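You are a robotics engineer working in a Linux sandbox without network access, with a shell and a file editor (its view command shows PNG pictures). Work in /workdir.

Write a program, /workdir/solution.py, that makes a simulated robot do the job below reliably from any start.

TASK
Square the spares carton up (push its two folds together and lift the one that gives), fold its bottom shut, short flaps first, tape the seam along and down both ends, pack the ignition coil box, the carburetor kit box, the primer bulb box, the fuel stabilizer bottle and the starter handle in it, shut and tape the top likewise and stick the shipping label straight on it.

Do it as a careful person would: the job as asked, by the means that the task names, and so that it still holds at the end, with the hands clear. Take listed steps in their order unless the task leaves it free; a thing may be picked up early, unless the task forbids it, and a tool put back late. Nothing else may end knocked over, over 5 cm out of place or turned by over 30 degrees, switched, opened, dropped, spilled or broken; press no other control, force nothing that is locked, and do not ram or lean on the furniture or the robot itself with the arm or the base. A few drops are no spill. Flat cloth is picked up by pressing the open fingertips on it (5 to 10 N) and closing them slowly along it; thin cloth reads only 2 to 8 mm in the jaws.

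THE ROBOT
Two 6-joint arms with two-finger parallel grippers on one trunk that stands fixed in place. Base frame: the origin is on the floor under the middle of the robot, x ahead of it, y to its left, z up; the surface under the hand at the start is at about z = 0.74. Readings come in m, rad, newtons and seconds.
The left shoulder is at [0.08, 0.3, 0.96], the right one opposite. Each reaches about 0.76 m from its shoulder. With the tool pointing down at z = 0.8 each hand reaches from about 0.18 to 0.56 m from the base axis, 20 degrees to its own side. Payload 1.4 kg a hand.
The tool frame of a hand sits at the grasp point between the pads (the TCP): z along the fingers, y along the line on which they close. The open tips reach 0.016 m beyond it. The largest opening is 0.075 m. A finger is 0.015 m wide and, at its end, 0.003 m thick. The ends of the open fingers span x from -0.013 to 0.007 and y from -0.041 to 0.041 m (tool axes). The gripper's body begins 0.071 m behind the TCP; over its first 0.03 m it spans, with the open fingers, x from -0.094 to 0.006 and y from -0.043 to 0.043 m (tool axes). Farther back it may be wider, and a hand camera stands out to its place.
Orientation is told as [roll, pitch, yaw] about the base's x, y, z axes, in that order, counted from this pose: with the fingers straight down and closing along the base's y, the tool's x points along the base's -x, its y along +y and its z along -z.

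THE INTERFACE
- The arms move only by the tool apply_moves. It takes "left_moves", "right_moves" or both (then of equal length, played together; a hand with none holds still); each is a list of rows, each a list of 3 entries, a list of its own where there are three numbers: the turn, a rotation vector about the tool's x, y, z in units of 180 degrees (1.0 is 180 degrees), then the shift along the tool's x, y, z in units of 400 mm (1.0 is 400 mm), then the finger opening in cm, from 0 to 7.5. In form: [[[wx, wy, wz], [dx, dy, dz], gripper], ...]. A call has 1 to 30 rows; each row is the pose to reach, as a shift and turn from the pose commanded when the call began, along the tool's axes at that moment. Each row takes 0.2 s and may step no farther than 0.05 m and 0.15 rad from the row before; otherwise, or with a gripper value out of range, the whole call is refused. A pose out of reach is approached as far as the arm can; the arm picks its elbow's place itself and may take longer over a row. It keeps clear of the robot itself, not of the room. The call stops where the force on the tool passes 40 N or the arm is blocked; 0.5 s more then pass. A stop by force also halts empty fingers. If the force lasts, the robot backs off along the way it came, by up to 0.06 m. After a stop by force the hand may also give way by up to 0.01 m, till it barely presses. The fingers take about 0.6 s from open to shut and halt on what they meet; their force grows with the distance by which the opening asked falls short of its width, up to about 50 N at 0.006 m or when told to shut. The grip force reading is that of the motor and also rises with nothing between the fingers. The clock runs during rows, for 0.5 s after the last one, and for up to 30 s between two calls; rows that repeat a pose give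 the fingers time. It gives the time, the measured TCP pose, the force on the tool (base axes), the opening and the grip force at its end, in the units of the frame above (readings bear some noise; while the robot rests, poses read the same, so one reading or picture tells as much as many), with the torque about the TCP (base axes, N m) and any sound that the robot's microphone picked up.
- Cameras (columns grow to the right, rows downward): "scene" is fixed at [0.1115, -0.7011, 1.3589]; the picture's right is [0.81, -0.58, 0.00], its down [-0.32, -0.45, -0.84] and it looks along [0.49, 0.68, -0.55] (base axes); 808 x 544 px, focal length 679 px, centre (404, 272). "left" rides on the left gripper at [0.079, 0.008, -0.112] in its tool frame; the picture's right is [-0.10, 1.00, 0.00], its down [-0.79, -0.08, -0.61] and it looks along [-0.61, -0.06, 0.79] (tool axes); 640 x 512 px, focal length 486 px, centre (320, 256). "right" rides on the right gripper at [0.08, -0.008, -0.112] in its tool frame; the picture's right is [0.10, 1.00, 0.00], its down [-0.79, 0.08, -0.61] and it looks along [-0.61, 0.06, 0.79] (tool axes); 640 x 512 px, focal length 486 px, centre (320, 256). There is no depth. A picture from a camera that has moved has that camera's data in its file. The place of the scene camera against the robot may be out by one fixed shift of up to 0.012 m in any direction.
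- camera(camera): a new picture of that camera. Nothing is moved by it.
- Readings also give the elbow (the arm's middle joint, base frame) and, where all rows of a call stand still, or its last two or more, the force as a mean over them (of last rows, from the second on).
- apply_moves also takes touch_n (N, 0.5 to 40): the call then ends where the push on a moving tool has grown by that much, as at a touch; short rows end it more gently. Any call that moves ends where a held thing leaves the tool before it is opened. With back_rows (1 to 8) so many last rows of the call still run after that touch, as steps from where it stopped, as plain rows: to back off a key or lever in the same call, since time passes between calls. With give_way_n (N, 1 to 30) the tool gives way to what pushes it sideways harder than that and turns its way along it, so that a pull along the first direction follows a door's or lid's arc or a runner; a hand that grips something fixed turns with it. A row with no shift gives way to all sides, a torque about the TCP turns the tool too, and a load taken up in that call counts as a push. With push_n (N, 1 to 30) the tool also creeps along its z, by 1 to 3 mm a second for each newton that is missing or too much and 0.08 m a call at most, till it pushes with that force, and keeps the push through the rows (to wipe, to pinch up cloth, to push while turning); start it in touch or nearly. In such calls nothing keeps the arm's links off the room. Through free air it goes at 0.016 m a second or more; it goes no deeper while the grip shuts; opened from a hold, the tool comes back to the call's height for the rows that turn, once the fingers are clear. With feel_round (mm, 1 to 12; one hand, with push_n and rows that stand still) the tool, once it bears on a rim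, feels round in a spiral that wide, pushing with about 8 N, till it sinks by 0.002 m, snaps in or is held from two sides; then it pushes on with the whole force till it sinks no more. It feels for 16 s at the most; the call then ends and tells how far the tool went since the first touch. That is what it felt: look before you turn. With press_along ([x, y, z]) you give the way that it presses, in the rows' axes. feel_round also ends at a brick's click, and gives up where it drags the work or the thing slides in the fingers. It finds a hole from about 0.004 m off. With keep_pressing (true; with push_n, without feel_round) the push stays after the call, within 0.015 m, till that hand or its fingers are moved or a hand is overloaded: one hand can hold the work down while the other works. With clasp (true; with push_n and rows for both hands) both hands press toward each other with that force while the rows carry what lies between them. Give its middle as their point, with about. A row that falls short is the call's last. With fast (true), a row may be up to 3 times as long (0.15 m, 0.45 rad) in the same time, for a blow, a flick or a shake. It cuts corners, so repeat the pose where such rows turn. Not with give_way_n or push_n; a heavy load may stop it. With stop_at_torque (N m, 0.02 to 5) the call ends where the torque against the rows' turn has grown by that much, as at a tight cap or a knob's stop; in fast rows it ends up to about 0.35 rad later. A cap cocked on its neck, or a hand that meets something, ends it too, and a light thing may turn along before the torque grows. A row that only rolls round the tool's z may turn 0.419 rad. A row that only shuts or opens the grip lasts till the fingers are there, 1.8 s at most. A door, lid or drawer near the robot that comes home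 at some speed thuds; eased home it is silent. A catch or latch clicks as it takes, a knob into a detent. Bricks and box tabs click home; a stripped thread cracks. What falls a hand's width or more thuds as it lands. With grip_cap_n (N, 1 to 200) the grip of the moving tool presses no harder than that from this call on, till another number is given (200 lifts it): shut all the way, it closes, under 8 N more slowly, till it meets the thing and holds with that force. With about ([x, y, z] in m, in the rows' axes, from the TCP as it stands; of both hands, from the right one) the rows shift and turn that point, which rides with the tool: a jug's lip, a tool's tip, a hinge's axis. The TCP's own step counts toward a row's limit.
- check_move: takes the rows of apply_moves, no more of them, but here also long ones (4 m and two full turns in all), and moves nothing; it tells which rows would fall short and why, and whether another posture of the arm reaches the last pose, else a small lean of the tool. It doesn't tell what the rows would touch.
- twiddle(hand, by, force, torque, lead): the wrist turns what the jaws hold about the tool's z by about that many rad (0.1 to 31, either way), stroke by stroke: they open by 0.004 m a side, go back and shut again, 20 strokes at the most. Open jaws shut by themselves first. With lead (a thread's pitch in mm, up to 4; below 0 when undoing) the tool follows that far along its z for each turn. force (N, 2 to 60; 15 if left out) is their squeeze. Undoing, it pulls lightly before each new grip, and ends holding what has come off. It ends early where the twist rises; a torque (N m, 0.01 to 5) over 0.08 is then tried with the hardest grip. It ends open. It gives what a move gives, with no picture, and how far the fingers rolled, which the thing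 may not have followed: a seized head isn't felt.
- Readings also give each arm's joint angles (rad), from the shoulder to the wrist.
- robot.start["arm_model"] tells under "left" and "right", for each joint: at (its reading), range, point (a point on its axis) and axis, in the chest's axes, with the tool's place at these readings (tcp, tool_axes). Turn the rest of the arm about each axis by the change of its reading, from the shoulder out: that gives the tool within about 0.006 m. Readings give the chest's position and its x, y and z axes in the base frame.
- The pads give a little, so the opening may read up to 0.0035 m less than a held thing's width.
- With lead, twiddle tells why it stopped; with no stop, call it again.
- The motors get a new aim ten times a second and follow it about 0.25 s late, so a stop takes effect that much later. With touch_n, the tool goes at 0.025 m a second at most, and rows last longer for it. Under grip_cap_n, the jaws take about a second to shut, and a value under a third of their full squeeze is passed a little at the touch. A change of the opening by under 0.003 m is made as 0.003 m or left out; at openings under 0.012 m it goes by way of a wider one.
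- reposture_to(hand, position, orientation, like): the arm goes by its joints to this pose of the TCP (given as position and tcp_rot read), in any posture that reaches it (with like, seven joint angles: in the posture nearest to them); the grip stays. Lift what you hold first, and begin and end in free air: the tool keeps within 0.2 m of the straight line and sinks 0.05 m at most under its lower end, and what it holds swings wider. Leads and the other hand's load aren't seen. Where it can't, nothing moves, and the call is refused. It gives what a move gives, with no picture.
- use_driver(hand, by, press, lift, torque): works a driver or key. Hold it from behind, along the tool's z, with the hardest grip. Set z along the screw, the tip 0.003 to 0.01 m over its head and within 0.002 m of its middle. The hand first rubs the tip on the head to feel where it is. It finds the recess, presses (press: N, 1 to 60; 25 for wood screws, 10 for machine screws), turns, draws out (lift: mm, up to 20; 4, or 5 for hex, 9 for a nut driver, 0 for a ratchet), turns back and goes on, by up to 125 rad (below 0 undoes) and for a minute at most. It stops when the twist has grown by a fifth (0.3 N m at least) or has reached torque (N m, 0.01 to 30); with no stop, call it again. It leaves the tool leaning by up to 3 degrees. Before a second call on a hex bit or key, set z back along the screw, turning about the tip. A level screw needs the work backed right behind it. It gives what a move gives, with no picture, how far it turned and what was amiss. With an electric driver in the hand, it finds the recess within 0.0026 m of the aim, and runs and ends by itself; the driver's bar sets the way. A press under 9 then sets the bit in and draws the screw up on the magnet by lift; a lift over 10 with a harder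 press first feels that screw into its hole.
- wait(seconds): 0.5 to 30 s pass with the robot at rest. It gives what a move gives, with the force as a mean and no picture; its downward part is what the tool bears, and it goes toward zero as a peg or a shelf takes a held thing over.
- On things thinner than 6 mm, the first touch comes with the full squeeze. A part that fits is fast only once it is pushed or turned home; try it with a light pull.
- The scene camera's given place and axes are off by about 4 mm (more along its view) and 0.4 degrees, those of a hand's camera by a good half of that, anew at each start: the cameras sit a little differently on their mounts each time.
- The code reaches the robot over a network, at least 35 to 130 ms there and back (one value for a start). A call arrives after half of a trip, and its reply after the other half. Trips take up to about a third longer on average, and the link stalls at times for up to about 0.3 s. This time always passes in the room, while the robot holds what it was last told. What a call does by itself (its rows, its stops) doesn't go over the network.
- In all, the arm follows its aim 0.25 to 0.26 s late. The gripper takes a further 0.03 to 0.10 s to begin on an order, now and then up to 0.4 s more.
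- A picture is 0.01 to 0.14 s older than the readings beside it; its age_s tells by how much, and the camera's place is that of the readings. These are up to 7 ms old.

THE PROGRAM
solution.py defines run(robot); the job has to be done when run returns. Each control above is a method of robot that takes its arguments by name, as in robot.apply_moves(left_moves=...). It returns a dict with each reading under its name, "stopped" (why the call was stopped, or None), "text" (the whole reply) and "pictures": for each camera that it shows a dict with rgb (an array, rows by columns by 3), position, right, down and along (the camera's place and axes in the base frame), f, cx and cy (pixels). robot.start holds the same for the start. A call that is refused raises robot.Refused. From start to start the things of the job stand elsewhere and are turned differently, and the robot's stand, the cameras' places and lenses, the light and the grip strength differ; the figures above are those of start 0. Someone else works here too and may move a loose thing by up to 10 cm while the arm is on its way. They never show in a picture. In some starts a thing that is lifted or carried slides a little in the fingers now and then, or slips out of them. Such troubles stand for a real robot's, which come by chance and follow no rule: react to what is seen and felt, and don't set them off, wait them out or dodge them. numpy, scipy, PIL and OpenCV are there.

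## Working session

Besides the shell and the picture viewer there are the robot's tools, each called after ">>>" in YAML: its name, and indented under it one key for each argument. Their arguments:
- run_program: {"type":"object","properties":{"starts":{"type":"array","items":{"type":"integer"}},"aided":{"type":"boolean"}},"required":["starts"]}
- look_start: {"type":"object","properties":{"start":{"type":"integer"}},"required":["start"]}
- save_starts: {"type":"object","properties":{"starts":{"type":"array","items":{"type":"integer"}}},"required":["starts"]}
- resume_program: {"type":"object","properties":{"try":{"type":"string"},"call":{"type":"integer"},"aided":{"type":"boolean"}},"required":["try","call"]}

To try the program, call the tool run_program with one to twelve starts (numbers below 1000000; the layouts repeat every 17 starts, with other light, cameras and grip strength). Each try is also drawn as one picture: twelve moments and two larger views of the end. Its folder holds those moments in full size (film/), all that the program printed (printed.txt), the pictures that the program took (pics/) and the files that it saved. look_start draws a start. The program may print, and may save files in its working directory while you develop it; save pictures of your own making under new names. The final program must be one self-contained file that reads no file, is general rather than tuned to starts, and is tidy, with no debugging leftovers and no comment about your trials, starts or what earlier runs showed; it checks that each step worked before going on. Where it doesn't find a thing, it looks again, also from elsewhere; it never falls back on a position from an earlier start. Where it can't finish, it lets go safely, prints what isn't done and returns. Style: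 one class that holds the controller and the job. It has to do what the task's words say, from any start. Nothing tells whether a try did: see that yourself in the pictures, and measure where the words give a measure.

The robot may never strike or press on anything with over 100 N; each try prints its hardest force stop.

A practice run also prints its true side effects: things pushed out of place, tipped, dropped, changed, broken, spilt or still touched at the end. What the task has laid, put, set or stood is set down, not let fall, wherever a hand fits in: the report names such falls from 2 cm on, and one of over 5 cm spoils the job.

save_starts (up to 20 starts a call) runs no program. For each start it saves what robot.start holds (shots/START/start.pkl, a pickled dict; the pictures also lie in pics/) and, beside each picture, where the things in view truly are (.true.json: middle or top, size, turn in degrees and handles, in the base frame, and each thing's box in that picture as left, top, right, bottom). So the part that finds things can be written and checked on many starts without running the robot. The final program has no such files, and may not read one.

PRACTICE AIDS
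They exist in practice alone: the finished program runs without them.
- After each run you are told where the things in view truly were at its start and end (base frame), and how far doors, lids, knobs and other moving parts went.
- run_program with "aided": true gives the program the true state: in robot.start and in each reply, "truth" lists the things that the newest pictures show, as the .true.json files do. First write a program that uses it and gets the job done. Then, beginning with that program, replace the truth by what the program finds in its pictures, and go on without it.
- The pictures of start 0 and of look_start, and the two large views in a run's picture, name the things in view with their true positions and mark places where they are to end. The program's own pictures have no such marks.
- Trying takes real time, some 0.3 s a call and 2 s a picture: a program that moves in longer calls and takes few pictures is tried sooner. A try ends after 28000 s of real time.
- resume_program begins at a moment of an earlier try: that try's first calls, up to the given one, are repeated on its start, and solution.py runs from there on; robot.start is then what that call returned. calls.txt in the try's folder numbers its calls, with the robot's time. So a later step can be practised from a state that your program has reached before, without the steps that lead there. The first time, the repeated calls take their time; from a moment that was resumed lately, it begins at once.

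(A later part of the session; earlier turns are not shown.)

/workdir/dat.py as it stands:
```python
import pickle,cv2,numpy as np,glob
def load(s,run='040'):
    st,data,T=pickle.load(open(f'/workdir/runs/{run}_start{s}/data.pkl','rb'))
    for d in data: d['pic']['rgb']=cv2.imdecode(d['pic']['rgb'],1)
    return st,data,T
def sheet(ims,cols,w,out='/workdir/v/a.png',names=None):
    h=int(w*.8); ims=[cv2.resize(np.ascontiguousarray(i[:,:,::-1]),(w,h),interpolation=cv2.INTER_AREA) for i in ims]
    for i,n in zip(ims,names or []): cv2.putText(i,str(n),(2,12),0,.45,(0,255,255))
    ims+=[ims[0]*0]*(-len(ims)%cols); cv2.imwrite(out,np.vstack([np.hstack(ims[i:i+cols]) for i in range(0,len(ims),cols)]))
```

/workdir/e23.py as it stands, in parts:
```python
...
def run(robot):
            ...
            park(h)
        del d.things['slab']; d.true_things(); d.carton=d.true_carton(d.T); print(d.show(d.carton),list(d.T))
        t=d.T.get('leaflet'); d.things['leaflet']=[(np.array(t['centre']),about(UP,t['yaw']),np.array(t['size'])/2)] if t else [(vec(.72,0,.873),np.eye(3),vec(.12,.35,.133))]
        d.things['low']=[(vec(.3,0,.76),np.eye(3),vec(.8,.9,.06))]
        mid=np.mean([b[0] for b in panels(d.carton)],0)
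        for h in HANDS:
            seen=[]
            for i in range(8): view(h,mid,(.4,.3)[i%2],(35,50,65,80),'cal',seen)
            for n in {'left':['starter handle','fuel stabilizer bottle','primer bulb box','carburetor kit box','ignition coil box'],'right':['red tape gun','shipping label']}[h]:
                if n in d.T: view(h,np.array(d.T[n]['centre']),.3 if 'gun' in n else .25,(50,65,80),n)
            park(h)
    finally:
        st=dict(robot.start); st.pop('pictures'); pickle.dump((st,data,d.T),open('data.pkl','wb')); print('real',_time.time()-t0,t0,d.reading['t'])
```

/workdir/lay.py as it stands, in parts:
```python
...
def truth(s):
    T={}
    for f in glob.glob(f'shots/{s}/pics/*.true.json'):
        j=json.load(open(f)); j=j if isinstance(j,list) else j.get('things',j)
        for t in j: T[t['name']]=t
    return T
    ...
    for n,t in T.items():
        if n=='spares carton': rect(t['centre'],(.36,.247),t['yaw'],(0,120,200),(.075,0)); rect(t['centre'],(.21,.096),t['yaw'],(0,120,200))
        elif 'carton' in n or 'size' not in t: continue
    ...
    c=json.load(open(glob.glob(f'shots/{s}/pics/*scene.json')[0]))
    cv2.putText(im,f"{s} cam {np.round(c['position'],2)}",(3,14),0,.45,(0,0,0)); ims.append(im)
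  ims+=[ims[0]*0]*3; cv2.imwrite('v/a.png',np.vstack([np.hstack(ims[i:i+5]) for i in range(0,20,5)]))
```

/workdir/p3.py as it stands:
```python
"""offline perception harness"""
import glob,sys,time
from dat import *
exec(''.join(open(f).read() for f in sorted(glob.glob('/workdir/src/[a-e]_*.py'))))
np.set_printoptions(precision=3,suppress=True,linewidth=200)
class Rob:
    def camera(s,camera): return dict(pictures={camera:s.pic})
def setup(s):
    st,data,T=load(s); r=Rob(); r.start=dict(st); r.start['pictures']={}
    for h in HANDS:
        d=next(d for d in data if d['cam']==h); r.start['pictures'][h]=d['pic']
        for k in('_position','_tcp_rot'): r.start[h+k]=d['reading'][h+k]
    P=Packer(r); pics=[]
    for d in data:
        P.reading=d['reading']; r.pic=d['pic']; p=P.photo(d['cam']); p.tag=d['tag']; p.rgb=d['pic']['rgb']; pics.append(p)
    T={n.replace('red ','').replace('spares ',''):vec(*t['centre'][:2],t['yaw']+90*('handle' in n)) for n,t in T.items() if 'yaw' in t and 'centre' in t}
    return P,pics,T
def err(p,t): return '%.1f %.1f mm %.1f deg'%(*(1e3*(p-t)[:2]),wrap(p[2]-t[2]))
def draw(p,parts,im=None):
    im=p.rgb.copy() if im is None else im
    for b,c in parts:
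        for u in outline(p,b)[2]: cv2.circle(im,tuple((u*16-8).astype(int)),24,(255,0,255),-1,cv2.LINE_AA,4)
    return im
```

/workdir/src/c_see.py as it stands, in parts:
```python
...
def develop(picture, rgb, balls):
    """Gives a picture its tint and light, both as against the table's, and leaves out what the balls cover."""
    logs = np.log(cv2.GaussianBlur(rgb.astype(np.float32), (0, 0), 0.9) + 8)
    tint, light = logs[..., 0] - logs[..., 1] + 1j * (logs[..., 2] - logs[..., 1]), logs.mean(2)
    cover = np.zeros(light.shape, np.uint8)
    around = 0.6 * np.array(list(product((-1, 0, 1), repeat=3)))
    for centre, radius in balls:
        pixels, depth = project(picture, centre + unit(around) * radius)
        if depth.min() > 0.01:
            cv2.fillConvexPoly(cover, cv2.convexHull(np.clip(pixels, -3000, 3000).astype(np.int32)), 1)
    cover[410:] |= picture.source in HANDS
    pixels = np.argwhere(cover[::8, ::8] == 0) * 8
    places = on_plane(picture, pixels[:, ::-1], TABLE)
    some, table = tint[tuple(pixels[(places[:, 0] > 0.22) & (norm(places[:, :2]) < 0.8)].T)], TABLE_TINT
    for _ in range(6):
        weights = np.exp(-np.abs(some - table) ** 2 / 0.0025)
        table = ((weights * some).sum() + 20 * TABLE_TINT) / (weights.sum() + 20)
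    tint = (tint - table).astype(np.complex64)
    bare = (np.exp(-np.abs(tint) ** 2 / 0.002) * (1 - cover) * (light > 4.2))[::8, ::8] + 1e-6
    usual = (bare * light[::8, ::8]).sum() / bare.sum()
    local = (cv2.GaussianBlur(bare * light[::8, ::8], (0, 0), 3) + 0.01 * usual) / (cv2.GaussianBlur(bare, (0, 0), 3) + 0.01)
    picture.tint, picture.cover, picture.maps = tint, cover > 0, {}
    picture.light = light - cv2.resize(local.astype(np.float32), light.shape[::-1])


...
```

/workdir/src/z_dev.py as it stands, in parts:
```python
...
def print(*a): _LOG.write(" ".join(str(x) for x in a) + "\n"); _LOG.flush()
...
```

View /workdir/v/a.png

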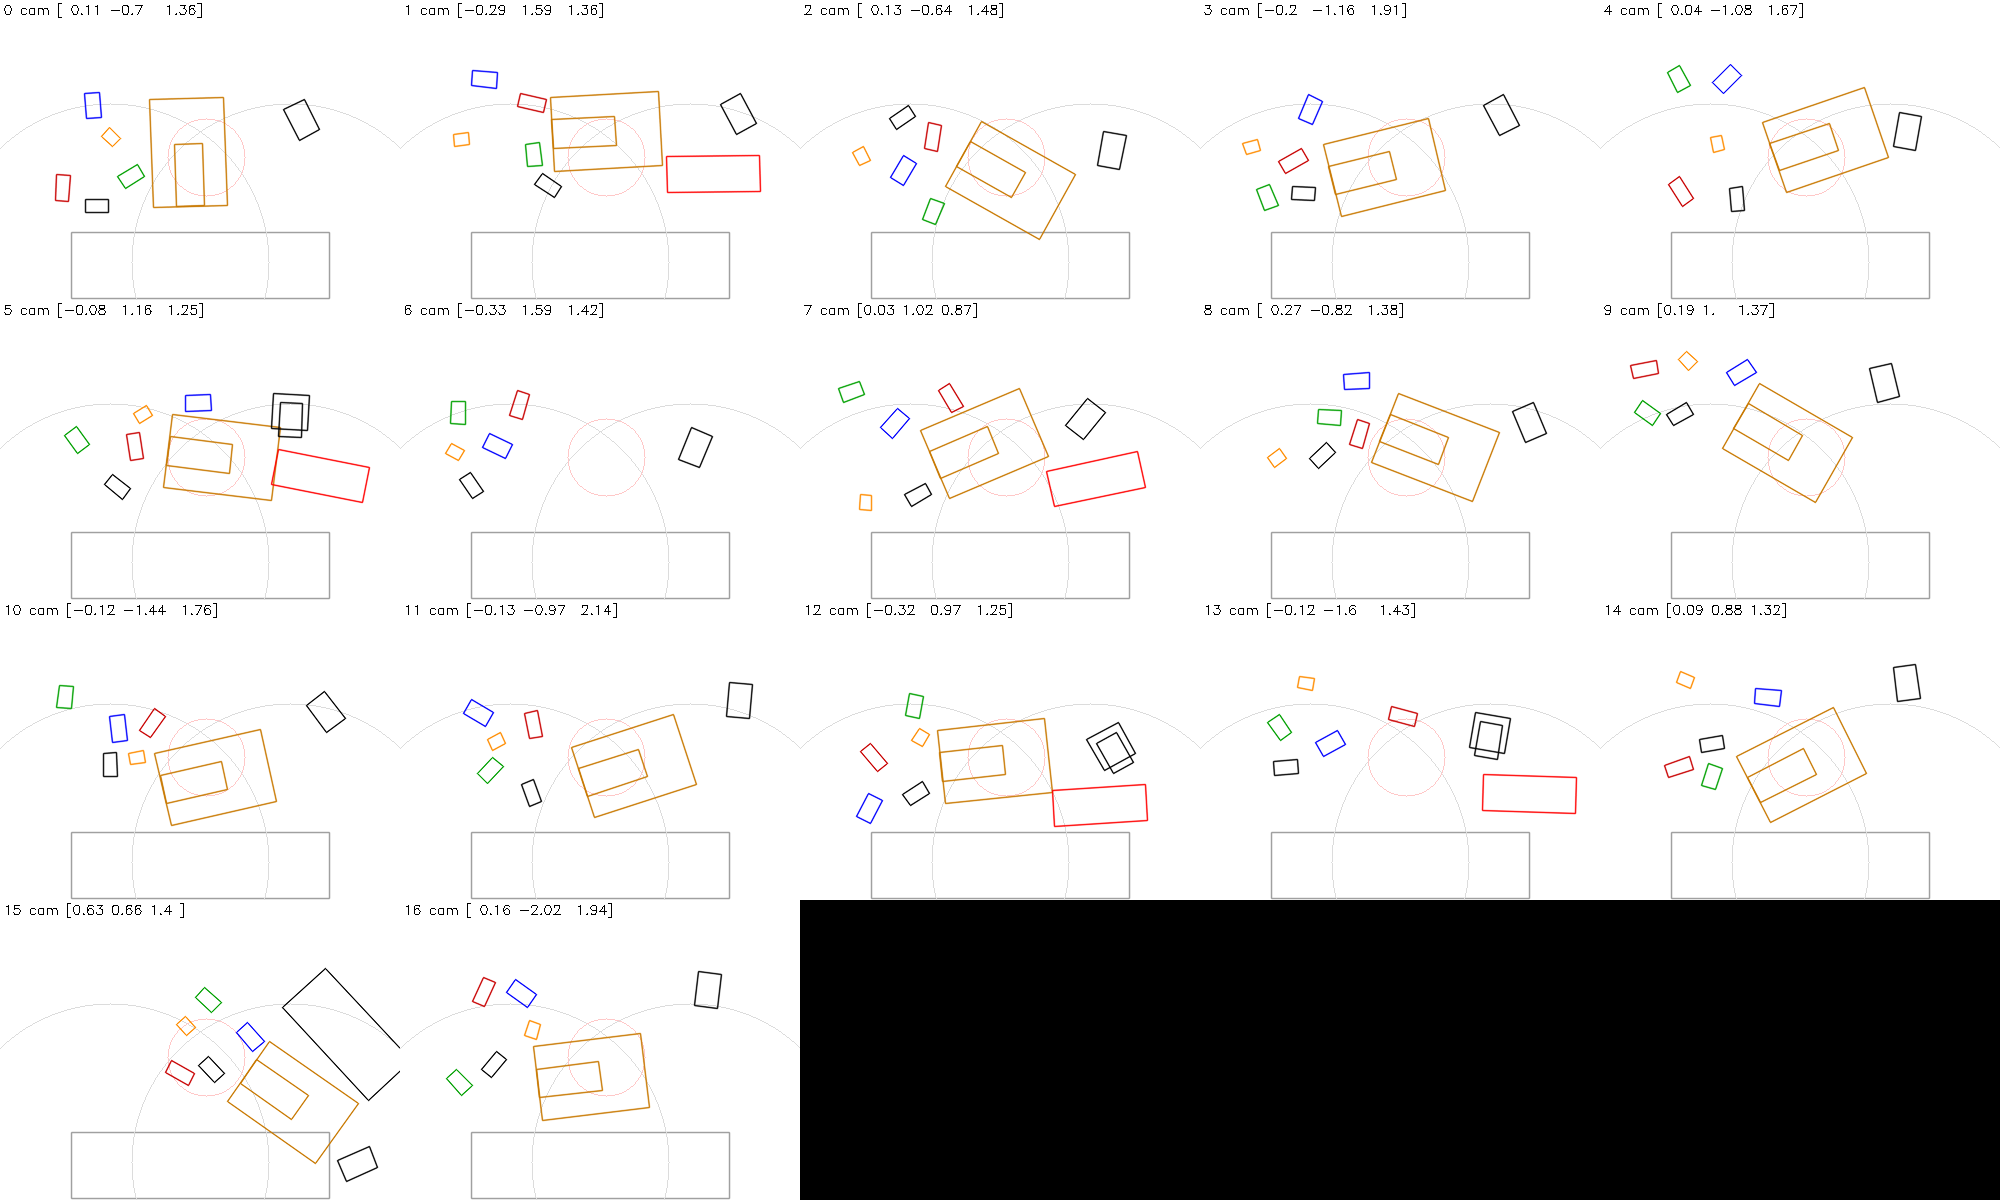

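>>> save_starts:
  starts: [17,18,19,20,21,22,23,24,25,26,27,28,29,30,31,32,33]

```text
shots/17: start.pkl, pics/000_scene.true.json, pics/000_right.true.json, pics/000_left.true.json
shots/18: start.pkl, pics/000_scene.true.json, pics/000_right.true.json, pics/000_left.true.json
shots/19: start.pkl, pics/000_scene.true.json, pics/000_right.true.json, pics/000_left.true.json
shots/20: start.pkl, pics/000_scene.true.json, pics/000_right.true.json, pics/000_left.true.json
shots/21: start.pkl, pics/000_scene.true.json, pics/000_right.true.json, pics/000_left.true.json
shots/22: start.pkl, pics/000_scene.true.json, pics/000_right.true.json, pics/000_left.true.json
shots/23: start.pkl, pics/000_scene.true.json, pics/000_right.true.json, pics/000_left.true.json
shots/24: start.pkl, pics/000_scene.true.json, pics/000_right.true.json, pics/000_left.true.json
shots/25: start.pkl, pics/000_scene.true.json, pics/000_right.true.json, pics/000_left.true.json
shots/26: start.pkl, pics/000_scene.true.json, pics/000_right.true.json, pics/000_left.true.json
shots/27: start.pkl, pics/000_scene.true.json, pics/000_right.true.json, pics/000_left.true.json
shots/28: start.pkl, pics/000_scene.true.json, pics/000_right.true.json, pics/000_left.true.json
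shots/29: start.pkl, pics/000_scene.true.json, pics/000_right.true.json, pics/000_left.true.json
shots/30: start.pkl, pics/000_scene.true.json, pics/000_right.true.json, pics/000_left.true.json
shots/31: start.pkl, pics/000_scene.true.json, pics/000_right.true.json, pics/000_left.true.json
shots/32: start.pkl, pics/000_scene.true.json, pics/000_right.true.json, pics/000_left.true.json
shots/33: start.pkl, pics/000_scene.true.json, pics/000_right.true.json, pics/000_left.true.json
```

```bash
cd /workdir && cat src/h_tape.py src/i_pack.py; cat fk.py
```

```text
    # ------------------------------------------------------------ taping

    def gun_grip(self, gun):
        return gun.origin + gun.axes @ GUN_GRIP, gun.axes @ GUN_GRIP_TURN

    def take_gun(self):
        hand, (p, R) = self.hand["right"], self.gun_grip(self.things["tape gun"])
        self.travel("right", p + 0.07 * UP, R, 5.0)
        self.move({"right": [(p + 0.02 * UP,), (p,)]}, speed=0.06, hold=1)
        self.settle("right")
        self.nudge("right", grip=0, hold=4)
        self.gun_home = self.things.pop("tape gun")
        hand.weight, hand.middle = GUN_WEIGHT, (GUN_MIDDLE - GUN_GRIP) @ GUN_GRIP_TURN
        hand.contact, hand.held = (ROLLER - GUN_GRIP) @ GUN_GRIP_TURN, gun_balls()
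        self.nudge("right", 0.01 * UP, speed=0.03)
        if not self.nudge("right", 0.09 * UP, speed=0.08):
            raise RuntimeError("the gun slipped")

    def let_go(self, h, grip):
        hand = self.hand[h]
        hand.weight, hand.contact, hand.held = 0.0, TIP, np.zeros((0, 4))
        self.nudge(h, grip=grip, push=ZERO, hold=2)

    def put_gun(self):
        p, R = self.gun_grip(self.gun_home)
        self.travel("right", p + 0.06 * UP, R)
        self.settle("right", within=0.003)
        self.move({"right": [(p + 0.004 * UP,)]}, speed=0.05)
        self.hand["right"].weight = 0.0
        self.move({"right": [(p,)]}, speed=0.03, hold=1)
        self.let_go("right", 5.0)
        self.nudge("right", 0.08 * UP)
        self.things["tape gun"] = self.gun_home

    def seam(self, toward=150):
        """The middle of the carton's upper face, and the direction along it."""
        along = level(heading(self.carton.axes[:, 0]))
        return self.carton.origin + (HEIGHT + CARD) / 2 * UP, along * np.sign(along @ level(toward))

    def hold_flaps(self, end, force=15.0):
        """The left hand's open fingers lay both long flaps down, near the end at which the tape will arrive."""
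        top, along = self.seam()
        R = frame(-along * sin(38) - UP * cos(38), along)
        way = [(touching(top + 0.068 * along + (0.056 * cos(a) + gap) * UP, UP, R), R, min(7.5, 200 * (0.076 - 0.056 * sin(a))),
                -UP * push) for a, gap, push in [(35, 0.035, 0), (35, 0.005, 0)] + [(a, 0, (a - 40) / 5) for a in range(45, 91, 9)]]
        self.travel("left", *way[0][:3])
        self.move({"left": way[1:] + [(None, None, None, -force * UP)]}, speed=0.04, hold=2)
        flaps = self.carton.flaps.copy()
        flaps[end] = 90
        self.carton = altered(self.carton, flaps=flaps)

    def tape_way(self):
        """The roller's way up one end, along the seam and down the other: runs from the middle, places, normals."""
        top, along = self.seam()
        half, chamfer, way = LENGTH / 2 + CARD, 0.006, []
        for s in (-1, 1):
            corner, part = top + s * (half - chamfer) * along - chamfer * UP, []
            for a in (0, 30, 60, 90):
                normal = UP * cos(a) + s * along * sin(a)
                part.append((s * (half - chamfer + 0.02 * np.radians(a)), corner + (chamfer + ROLLER_RADIUS) * normal, normal))
            part.append((part[-1][0] + s * (self.legs - chamfer), part[-1][1] - (self.legs - chamfer) * UP, normal))
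            way += part[::s]
        runs, places, normals = (np.array(part) for part in zip(*way))
        fine = np.arange(runs[0], runs[-1], 0.001)
        places, normals = (np.stack([np.interp(fine, runs, part) for part in v.T], 1) for v in (places, normals))
        return fine, places, unit(normals)

    def tape(self, end):
        """Rolls the tape on from end to end and cuts it, while the left hand holds the flaps and the carton."""
        self.take_gun()
        self.hold_flaps(end)
        self.trace("held")
        (top, along), (runs, places, normals) = self.seam(), self.tape_way()
        across, shift = np.cross(UP, along), np.zeros(3)
        leans = [-0.14, -0.1, -0.02, 0.1, 0.135], [5, 0, -5, -45, -52]
        forces = np.interp(np.abs(runs), [0.085, 0.097, 0.135, 0.148], [5.5, 3, 3, 5.5])

        def at(k, gap=0.0, force=1.0, ahead=0.0, drag=0.0, lean=None):
            onward = np.cross(across, normals[k])
            lean = np.interp(runs[k] + ahead, *leans) if lean is None else lean
            p, R = gun_pose(places[k] + shift + gap * normals[k] + ahead * onward, along, lean)
            return p, R, 0, drag * onward - force * forces[k] * normals[k]

        def backed(way, **options):
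            down = self.hand["left"].push[2] * UP
            return self.move({"right": way, "left": [(None, None, None, down - 0.7 * w[3] * vec(1, 1, 0)) for w in way]}, **options)

        def roll(goal):
            before, urge = -9, 0.0
            for _ in range(20):
                off = self.point("right") - places - shift
                k = np.argmin(norm(off - np.outer(off @ across, across)))
                pull = self.felt("right") @ np.cross(across, normals[k])
                print(f"   #{self.n} run {runs[k]:.3f} n {off[k] @ normals[k] * 1e3:.1f} side {(off[k] + shift) @ across * 1e3:.1f} Fn {-self.felt('right') @ normals[k]:.1f} drag {pull:.1f} w {self.reading['right_width']}")
                if runs[k] > goal - 0.005:
                    return
                before, urge = k, (urge + 1) * (k < before + 4)
                shift[:] -= 0.3 * across * ((off[k] + shift) @ across)
                if forces[k] > 5:
                    shift[:] += 0.7 * normals[k] * np.clip(off[k] @ normals[k], -0.005, 0.005)
                step = min(np.clip(-0.13 - runs[k] if runs[k] < -0.1 else 0.1 - runs[k], 0.011, 0.03), goal - runs[k])
                backed([at(k, ahead=step * f / 3, drag=1 + min(urge, 6)) for f in (1, 2, 3)], speed=0.05)
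            raise RuntimeError("the tape gun doesn't roll on")

        self.travel("right", *at(0, 0.025)[:3])
        self.settle("right", within=0.002)
        backed([at(0, 0.008, 0), at(0)], speed=0.03, hold=3)
        shift += along * np.clip((self.point("right") - places[0]) @ along, -0.015, 0.015)
        self.trace("touch")
        roll(-0.02)
        self.trace("half")
        self.hold_aside([self.balls("right", self.solve("right", *at(k)[:2])[0]) for k in np.searchsorted(runs, [-0.02, 0.03, 0.08, 0.12, runs[-1]])])
        roll(runs[-1])
        for lean in range(-45, -24, 5):
            backed([at(-1, lean=lean)], speed=0.05)
            if "snap" in self.reading["text"]:
                break
        else:
            raise RuntimeError("the tape wasn't cut")
        backed([at(-1, 0, 0, lean=lean), at(-1, 0.03, 0, lean=lean)], speed=0.04)
        self.move({"left": [(None, None, None, ZERO), (self.aim("left")[0] + 0.03 * UP,)]}, speed=0.06)
        self.park("left")
        self.put_gun()

    def hold_aside(self, gun_ways):
        """The left hand leaves the seam, which the tape holds by now, and presses on the carton beside it."""
        (top, along), (p, R) = self.seam(), self.aim("left")
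        side, boxes = np.cross(along, UP), self.obstacles("carton")
        self.move({"left": [(p, R, None, ZERO), (p + 0.012 * UP,), (p + 0.012 * UP + 0.04 * side - 0.04 * R[:, 2],)]}, speed=0.06)
        spots = touching(top + 0.055 * side - 0.03 * along, UP, self.turns)
        k, _ = self.best("left", [(spots + rise * UP, self.turns, boxes, panels(self.carton), other)
                                  for rise, other in [(0.03, gun_ways[0])] + [(0, other) for other in gun_ways]],
                         0.5 * (1 + self.turns[:, 2, 2]))
        if k is None:
            raise RuntimeError("the left hand can't hold the carton beside the seam")
        self.travel("left", spots[k] + 0.03 * UP, self.turns[k], 0)
        self.move({"left": [(spots[k],), (None, None, None, -12 * UP)]}, speed=0.05)

    # ------------------------------------------------------------ packing

    def slot(self, name):
        """A spare's pose in the carton."""
        axes = about(UP, heading(self.seam(90)[1]))
        return make_thing(self.carton.origin - (HEIGHT / 2 - 1.5 * CARD) * UP + axes @ SPARES[name].slot, axes)

    def plan_move(self, name, thing, goal, rise, leans=(0,)):
        """How the left hand takes a spare from one pose to another: its grip in the spare's axes, and how it lands."""
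        spare, tip = SPARES[name], np.diag([1.0, -1.0, -1.0])
        way, end, tilt, ahead, lean, pitch = np.array(list(product(
            (0, 180), (0, 180), (-40, -30, -20, -15, -10, -5, 0, 10, 20, 30, 40), np.unique(np.linspace(*spare.stretch, 5)),
            leans, (0, 7, -7)))).T
        G = about(UP, way) @ about(Y, -tilt) @ tip
        g = np.outer(ahead, X) + max(0.005, spare.size[2] - 0.019) * UP - G @ TIP
        A = goal.axes @ about(X, lean) @ about(Y, pitch) @ about(UP, end)
        o = goal.origin + np.outer(np.abs(A[:, 2, :2]) @ spare.size[:2] / 2, UP)
        boxes, table = self.obstacles(name)[1:], FURNITURE[:1]
        take, put = (thing.origin + g @ thing.axes.T, thing.axes @ G), (o + np.einsum("nij,nj->ni", A, g), A @ G)
        stages = [(p + up * UP, R, boxes, table) for (p, R), ups in ((put, (0, rise / 3, rise)), (take, (0, 0.06))) for up in ups]
        costs = 8 * abs(ahead - np.mean(spare.stretch)) + abs(lean) / 100 + abs(tilt) / 300 + abs(pitch) / 50
        k, worth = self.best("left", stages, costs, 100 * spare.width + 0.5)
        print("   move plan", name, None if k is None else (way[k], end[k], tilt[k], ahead[k], lean[k], pitch[k]), worth)
        return SimpleNamespace(name=name, worth=worth, rise=rise, grip=k is not None and (g[k], G[k]),
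                               goal=k is not None and make_thing(o[k], A[k]))

    def plan_stowing(self, name, thing):
        across, height = SPARES[name].slot[1:]
        return self.plan_move(name, thing, self.slot(name), HEIGHT + 0.03 - height, np.sign(across) * vec(0, 5, 10, 14))

    def plan_staging(self, name):
        """A move to a free place on the table that is handy for the left hand and out of the carton's way."""
        thing, boxes = self.things[name], self.obstacles(name)[1:]
        spots = [make_thing(COLUMN + TABLE * UP + reach * level(bearing), about(UP, bearing + twist))
                 for reach, bearing, twist in product((0.3, 0.36, 0.42), range(-10, 50, 10), (0, 40, -40))]
        spots = [spot for spot in spots if box_distance(spot.origin, boxes).min() > 0.07 and self.out_of_the_way(spot)]
        for spot in sorted(spots, key=lambda spot: norm(spot.origin - thing.origin))[:20]:
            plan = self.plan_move(name, thing, spot, 0.05)
            if plan.worth > 0.1:
                return plan
        return None

    def out_of_the_way(self, thing):
        return thing.origin[1] - self.place[1] > 0.27

    def take_spare(self, plan):
        hand, thing, spare = self.hand["left"], self.things[plan.name], SPARES[plan.name]
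        p, R = thing.origin + thing.axes @ plan.grip[0], thing.axes @ plan.grip[1]
        self.travel("left", p + 0.06 * UP, R, min(7.5, 100 * spare.width + 2.2))
        self.move({"left": [(p + 0.022 * UP,)]}, speed=0.08)
        self.settle("left", within=0.002)
        self.move({"left": [(p,)]}, speed=0.04)
        self.nudge("left", grip=0, hold=5, grip_cap_n=SPARE_SQUEEZE)
        print("   grip", self.reading["left_width"], self.reading["left_grasp_force"])
        del self.things[plan.name]
        hand.held, hand.weight = spare_balls(plan.name, *plan.grip), 0.7
        hand.middle = (spare.size[2] / 2 * UP - plan.grip[0]) @ plan.grip[1]
        ok = self.nudge("left", 0.05 * UP, speed=0.06); print("   weight", self.felt("left").round(1)); return ok

    def put_spare(self, plan):
        goal = plan.goal
        p, R = goal.origin + goal.axes @ plan.grip[0], goal.axes @ plan.grip[1]
        self.travel("left", p + plan.rise * UP, R)
        self.settle("left", within=0.002)
        self.move({"left": [(p + 0.02 * UP,)]}, speed=0.08)
        self.settle("left", within=0.002)
        self.move({"left": [(p, R, None, -1.0 * UP)]}, speed=0.03, hold=1)
        self.trace("put", "left")
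        self.let_go("left", 100 * SPARES[plan.name].width + 0.9)
        self.move({"left": [(p + 0.03 * UP,)]}, speed=0.05)
        self.move({"left": [(p + plan.rise * UP,)]})
        self.things[plan.name] = make_thing(goal.origin - np.abs(goal.axes[2, :2]) @ SPARES[plan.name].size[:2] / 2 * UP,
                                            about(UP, heading(goal.axes[:, 0])))

    def pack(self):
        self.park("right")
        for name in SPARES:
            for _ in range(3):
                plan = self.plan_stowing(name, self.things[name])
                direct = plan.worth > 0
                plan = plan if direct else self.plan_staging(name)
                self.take_spare(plan)
                self.put_spare(plan)
                self.trace("packed", "left"); print("     slot", self.things[name].origin)
                if direct:
                    break
            self.see_carton()

    # ------------------------------------------------------------ the label

    def take_label(self):
        feeder = self.things["label feeder"]
        inward = feeder.axes[:, 1]
        grid = list(product((28, 35, 42), (1, -1)))
        R = np.array([frame(inward * cos(tilt) - UP * sin(tilt), flip * np.cross(UP, inward)) for tilt, flip in grid])
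        p = feeder.origin + feeder.axes @ LABEL_END + PINCH * inward - R @ TIP
        away = 0.09 * (0.6 * UP - 0.8 * inward)
        k, _ = self.best("right", [(p + shift, R, self.obstacles()) for shift in (ZERO, -0.035 * inward, away)],
                         np.array([tilt / 30 for tilt, _ in grid]), 3.0)
        if k is None:
            raise RuntimeError("the label is out of reach")
        self.travel("right", p[k] - 0.035 * inward, R[k], 3.0)
        self.settle("right")
        self.move({"right": [(p[k],)]}, speed=0.04)
        self.nudge("right", grip=0, hold=4)
        self.nudge("right", away, speed=0.05)
        self.nudge("right", 0.05 * UP)
        return grid[k]

    def lay_label(self, tilt, flip):
        """Lands the label's free end, lowers it taut, and lets go while the left hand holds it down."""
        top, along = self.seam(90)
        top = top + 0.028 * np.cross(UP, along)
        R, free = frame(along * cos(tilt) - UP * sin(tilt), flip * np.cross(UP, along)), LABEL[1] - PINCH
        self.hand["right"].held = np.array([[x, -flip * 0.25 * z, z, 0.015] for x in (-0.025, 0.025) for z in (0.04, 0.07, 0.1)])

        def at(angle, rise=0.0):
            return top + LABEL[1] / 2 * along + 0.99 * free * (UP * sin(angle) - along * cos(angle)) + rise * UP - R @ TIP, R

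        self.park("left")
        self.travel("right", *at(tilt + 14, 0.03))
        self.settle("right")
        self.move({"right": [at(angle) for angle in np.linspace(tilt + 14, 5, 6)]}, speed=0.04)
        self.hand["right"].held = np.zeros((0, 4))
        spots, boxes = touching(top, UP, self.turns), self.obstacles("carton")
        k, _ = self.best("left", [(spots + x * along + z * UP, self.turns, boxes, panels(self.carton), other)
                                  for x, z, other in ((0.035, 0, self.balls("right")), (0.035, 0.03, self.balls("right")), (-0.05, 0, None))],
                         1 + self.turns[:, :, 2] @ unit(UP + 0.5 * along))
        self.travel("left", spots[k] + 0.035 * along + 0.03 * UP, self.turns[k], 0)
        self.move({"left": [(spots[k] + 0.035 * along,), (None, None, None, -6 * UP)]}, speed=0.05)
        self.nudge("right", grip=1.0, hold=2)
        self.nudge("right", -0.04 * along, speed=0.04)
        self.nudge("right", 0.05 * (UP - along))
        self.park("right")
        way = [(None, None, None, ZERO), (self.aim("left")[0] + 0.008 * UP,)]
        for i, x in enumerate(np.linspace(0.047, -0.047, 6)):
            for y in (-0.025, 0, 0.025)[::1 - 2 * (i % 2)]:
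                p = spots[k] + x * along + y * np.cross(UP, along)
                way += [(p + 0.008 * UP,), (p, None, None, -2.4 * UP), (p, None, None, -4.8 * UP), (p,), (p, None, None, -2.4 * UP), (p + 0.008 * UP, None, None, ZERO)]
        self.move({"left": way}, speed=0.14)
        self.nudge("left", 0.04 * UP)
"""python fk.py START : runs solution.py on the kinematic stand-in"""
import sys,runpy,time,os,fake,lay
os.chdir('/workdir'); st=int(sys.argv[1]); T=list(lay.truth(st).values()); os.makedirs('tmp/f',exist_ok=True); os.chdir('tmp/f')
G=runpy.run_path('/workdir/solution.py'); t=time.time()
try: G['run'](fake.Fake(G,st,truth=T))
finally: print(open('log.txt').read()[-int(sys.argv[2]) if len(sys.argv)>2 else -6000:]); print('cpu',round(time.time()-t,1))
```

```bash
cd /workdir && cat fake.py; python3 - <<'E'
from lay import *
for s in range(17):
    a,b=truth(s),truth(s+17); T={**a,**b}
    f=lambda n:'%s %.2f %.2f %d'%(n[:3],*T[n]['centre'][:2],T[n]['yaw']) if n in T else n[:3]+' -'
    cams=[np.round(json.load(open(glob.glob(f'shots/{k}/pics/*scene.json')[0]))['position'],1) for k in(s,s+17)]
    print(s,'|'.join(f(n) for n in('spares carton','red tape gun','label feeder','leaflet')),*cams,max(np.abs(np.subtract(a[n]['centre'],b[n]['centre'])).max() for n in a if n in b and 'centre' in a[n]).round(3))
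E
```

```text
"""kinematic stand-in for the robot, to check plans offline"""
import pickle,sys,numpy as np
class Fake:
    class Refused(Exception): pass
    def __init__(s,G,start=3,q=None,truth=None):
        s.G=G; s.start=pickle.load(open(f'/workdir/shots/{start}/start.pkl','rb')); s.r=dict(s.start); s.truth=truth
        s.arm={h:G['make_arm'](s.start['arm_model'][h],np.array(s.start['chest position']),np.array(s.start['chest axes'])) for h in G['HANDS']}
        s.cmd={h:(np.array(s.r[h+'_position']),G['Rotation'].from_euler('xyz',s.r[h+'_tcp_rot']).as_matrix()@G['DOWN']) for h in s.arm}
        for h,c in (q or {}).items(): s.put(h,*c)
        s.start=dict(s.r,truth=truth); s.rows=0
    def put(s,h,p,R):
        G=s.G; s.cmd[h]=(p,R); q,m=G['inverse'](s.arm[h],p,R)
        s.r[h+'_position']=p; s.r[h+'_tcp_rot']=G['Rotation'].from_matrix(R@G['DOWN']).as_euler('xyz'); s.r[h+'_joint angles']=np.insert(q[0],2,0)
    def apply_moves(s,**kw):
        G=s.G
        for h in s.arm:
            if h+'_moves' in kw:
                rows=kw[h+'_moves']; assert len(rows)<=30; p0,R0=s.cmd[h]; n=len(rows)
                for w,d,g in rows:
                    p,R=p0+R0@np.array(d)*.4,R0@G['turn'](np.array(w)*np.pi)
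                    assert np.linalg.norm(p-s.cmd[h][0])<.05 and np.linalg.norm(G['rotvec_of'](R.T@s.cmd[h][1]))<.15
                    s.put(h,p,R)
        return s.wait(.2*n+.5)
    def wait(s,seconds): s.r['t']=round(s.r['t']+seconds,1); return dict(s.r,stopped=None,text='',truth=s.truth)
    def camera(s,camera): return dict(pictures={camera:s.start['pictures'][camera]},truth=s.truth)
0 spa 0.35 0.04 2|red 0.36 -0.30 86|lab -|lea - [ 0.1 -0.7  1.4] [ 0.2 -1.   1.6] 0.001
1 spa 0.49 0.05 -87|red 0.35 -0.38 91|lab -|lea - [-0.3  1.6  1.4] [0.1 1.  0.9] 0.001
2 spa 0.37 0.03 -119|red -|lab -|lea - [ 0.1 -0.6  1.5] [ 0.2 -0.9  1.3] 0.0
3 spa 0.36 0.12 -76|red -|lab -|lea - [-0.2 -1.2  1.9] [0.2 0.9 1.4] 0.001
4 spa 0.44 -0.01 -71|red -|lab -|lea - [ 0.  -1.1  1.7] [-0.3 -1.   2. ] 0.001
5 spa 0.42 0.00 -97|red 0.35 -0.40 79|lab 0.56 -0.30 -93|lea - [-0.1  1.2  1.3] [-0.1 -0.9  2.2] 0.001
6 spa -|red -|lab -|lea - [-0.3  1.6  1.4] [ 0.1 -0.8  1.4] 0.0
7 spa 0.42 0.12 -67|red 0.34 -0.32 102|lab -|lea - [0.  1.  0.9] [-0.5  1.5  2.3] 0.0
8 spa 0.47 -0.05 -111|red 0.39 -0.47 88|lab 0.55 -0.42 -67|lea - [ 0.3 -0.8  1.4] [0.1 1.  0.9] 0.0
9 spa 0.49 0.11 -120|red -|lab -|lea - [0.2 1.  1.4] [ 0.4 -0.7  1.4] 0.001
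10 spa 0.32 0.02 -77|red -|lab -|lea - [-0.1 -1.4  1.8] [ 0.1 -0.7  1.5] 0.0
11 spa 0.36 -0.04 -72|red -|lab -|lea - [-0.1 -1.   2.1] [-0.   1.3  1.1] 0.001
12 spa 0.39 0.09 -84|red 0.25 -0.33 94|lab 0.45 -0.37 -61|lea - [-0.3  1.   1.2] [ 0.1 -0.9  1.1] 0.0
13 spa 0.28 0.11 -81|red 0.29 -0.43 88|lab 0.49 -0.30 -100|lea - [-0.1 -1.6  1.4] [0.1 0.9 1.4] 0.001
14 spa 0.35 0.06 -63|red -|lab -|lea - [0.1 0.9 1.3] [-0.2  1.1  2.1] 0.0
15 spa 0.30 -0.25 -125|red -|lab -|lea 0.49 -0.49 -137 [0.6 0.7 1.4] [0.6 0.6 2. ] 0.0
16 spa 0.33 0.10 -83|red -|lab -|lea - [ 0.2 -2.   1.9] [ 0.3 -0.9  1.4] 0.0
```

```bash
cd /workdir && sed -i 's/^    tint = (tint - table).astype(np.complex64)/    picture.table = table\n&/' src/c_see.py && cat > p5.py <<'E'
from p3 import *
for s in (0,1,5,13,15):
    P,pics,T=setup(s)
    for c in('scene','left','right'): print(s,c[0],' '.join('%d,%d'%(100*p.table.real,100*p.table.imag) for p in pics if p.source==c))
ims=[]
for i in (0,3,4,8,9,10): p=pics[i]; ims.append(p.rgb)
sheet(ims,3,500)
E
python3 p5.py
```

```text
0 s -9,-6
0 l -2,-10 -2,-11 -2,-11 -3,-11 -3,-11 -2,-11 -2,-10 -3,-10 -2,-11 -2,-11 -2,-11 -2,-12 -2,-12 -1,-11 -2,-11 -2,-12 -3,-12
0 r -6,-7 -6,-6 -6,-7 -6,-7 -6,-7 -6,-7 -6,-6 -7,-7 -7,-7 -6,-7 -7,-7 -6,-7 -6,-6 -6,-7
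1 s 0,-11
1 l -3,-10 -4,-10 -5,-11 -5,-11 -4,-10 -4,-11 -4,-10 -4,-10 -4,-10 -4,-10 -5,-11 -3,-12 -5,-11 -4,-11 0,-10 -5,-12 -4,-12
1 r 0,-10 0,-10 0,-10 0,-10 0,-10 -1,-10 0,-10 -1,-10 -1,-10 0,-10 0,-10 0,-10 0,-10 0,-10
5 s -5,-6
5 l -6,-5 -7,-6 -7,-6 -7,-6 -7,-5 -7,-6 -7,-5 -7,-5 -7,-5 -7,-5 -7,-5 -7,-5 -7,-5 -7,-5 -6,-6 -7,-5
5 r -7,-6 -7,-5 -7,-6 -7,-5 -7,-5 -7,-6 -7,-6 -8,-6 -8,-6 -7,-5 -8,-6 -8,-6 -7,-5 -7,-5
13 s -10,-6
13 l -6,-7 -7,-7 -8,-8 -8,-8 -8,-8 -8,-7 -8,-7 -8,-7 -7,-7 -7,-7 -8,-7 -8,-8 -8,-9 -7,-9 -7,-9 -8,-8
13 r -5,-8 -6,-7 -6,-8 -6,-8 -6,-7 -7,-8 -6,-8 -7,-8 -6,-8 -6,-7 -6,-8 -6,-7 -6,-7 -6,-7
15 s -6,-7
15 l 2,-6 3,-6 2,-7 1,-7 -3,-8 -3,-8 -3,-7 -3,-7 -3,-8 -3,-8 -2,-8 -3,-8 -3,-8 -2,-8 0,-7 0,-6 -3,-8
15 r -7,-5 -5,-6 -6,-6 -6,-6 -6,-5 -7,-4 -6,-6 -6,-8 -6,-6
```

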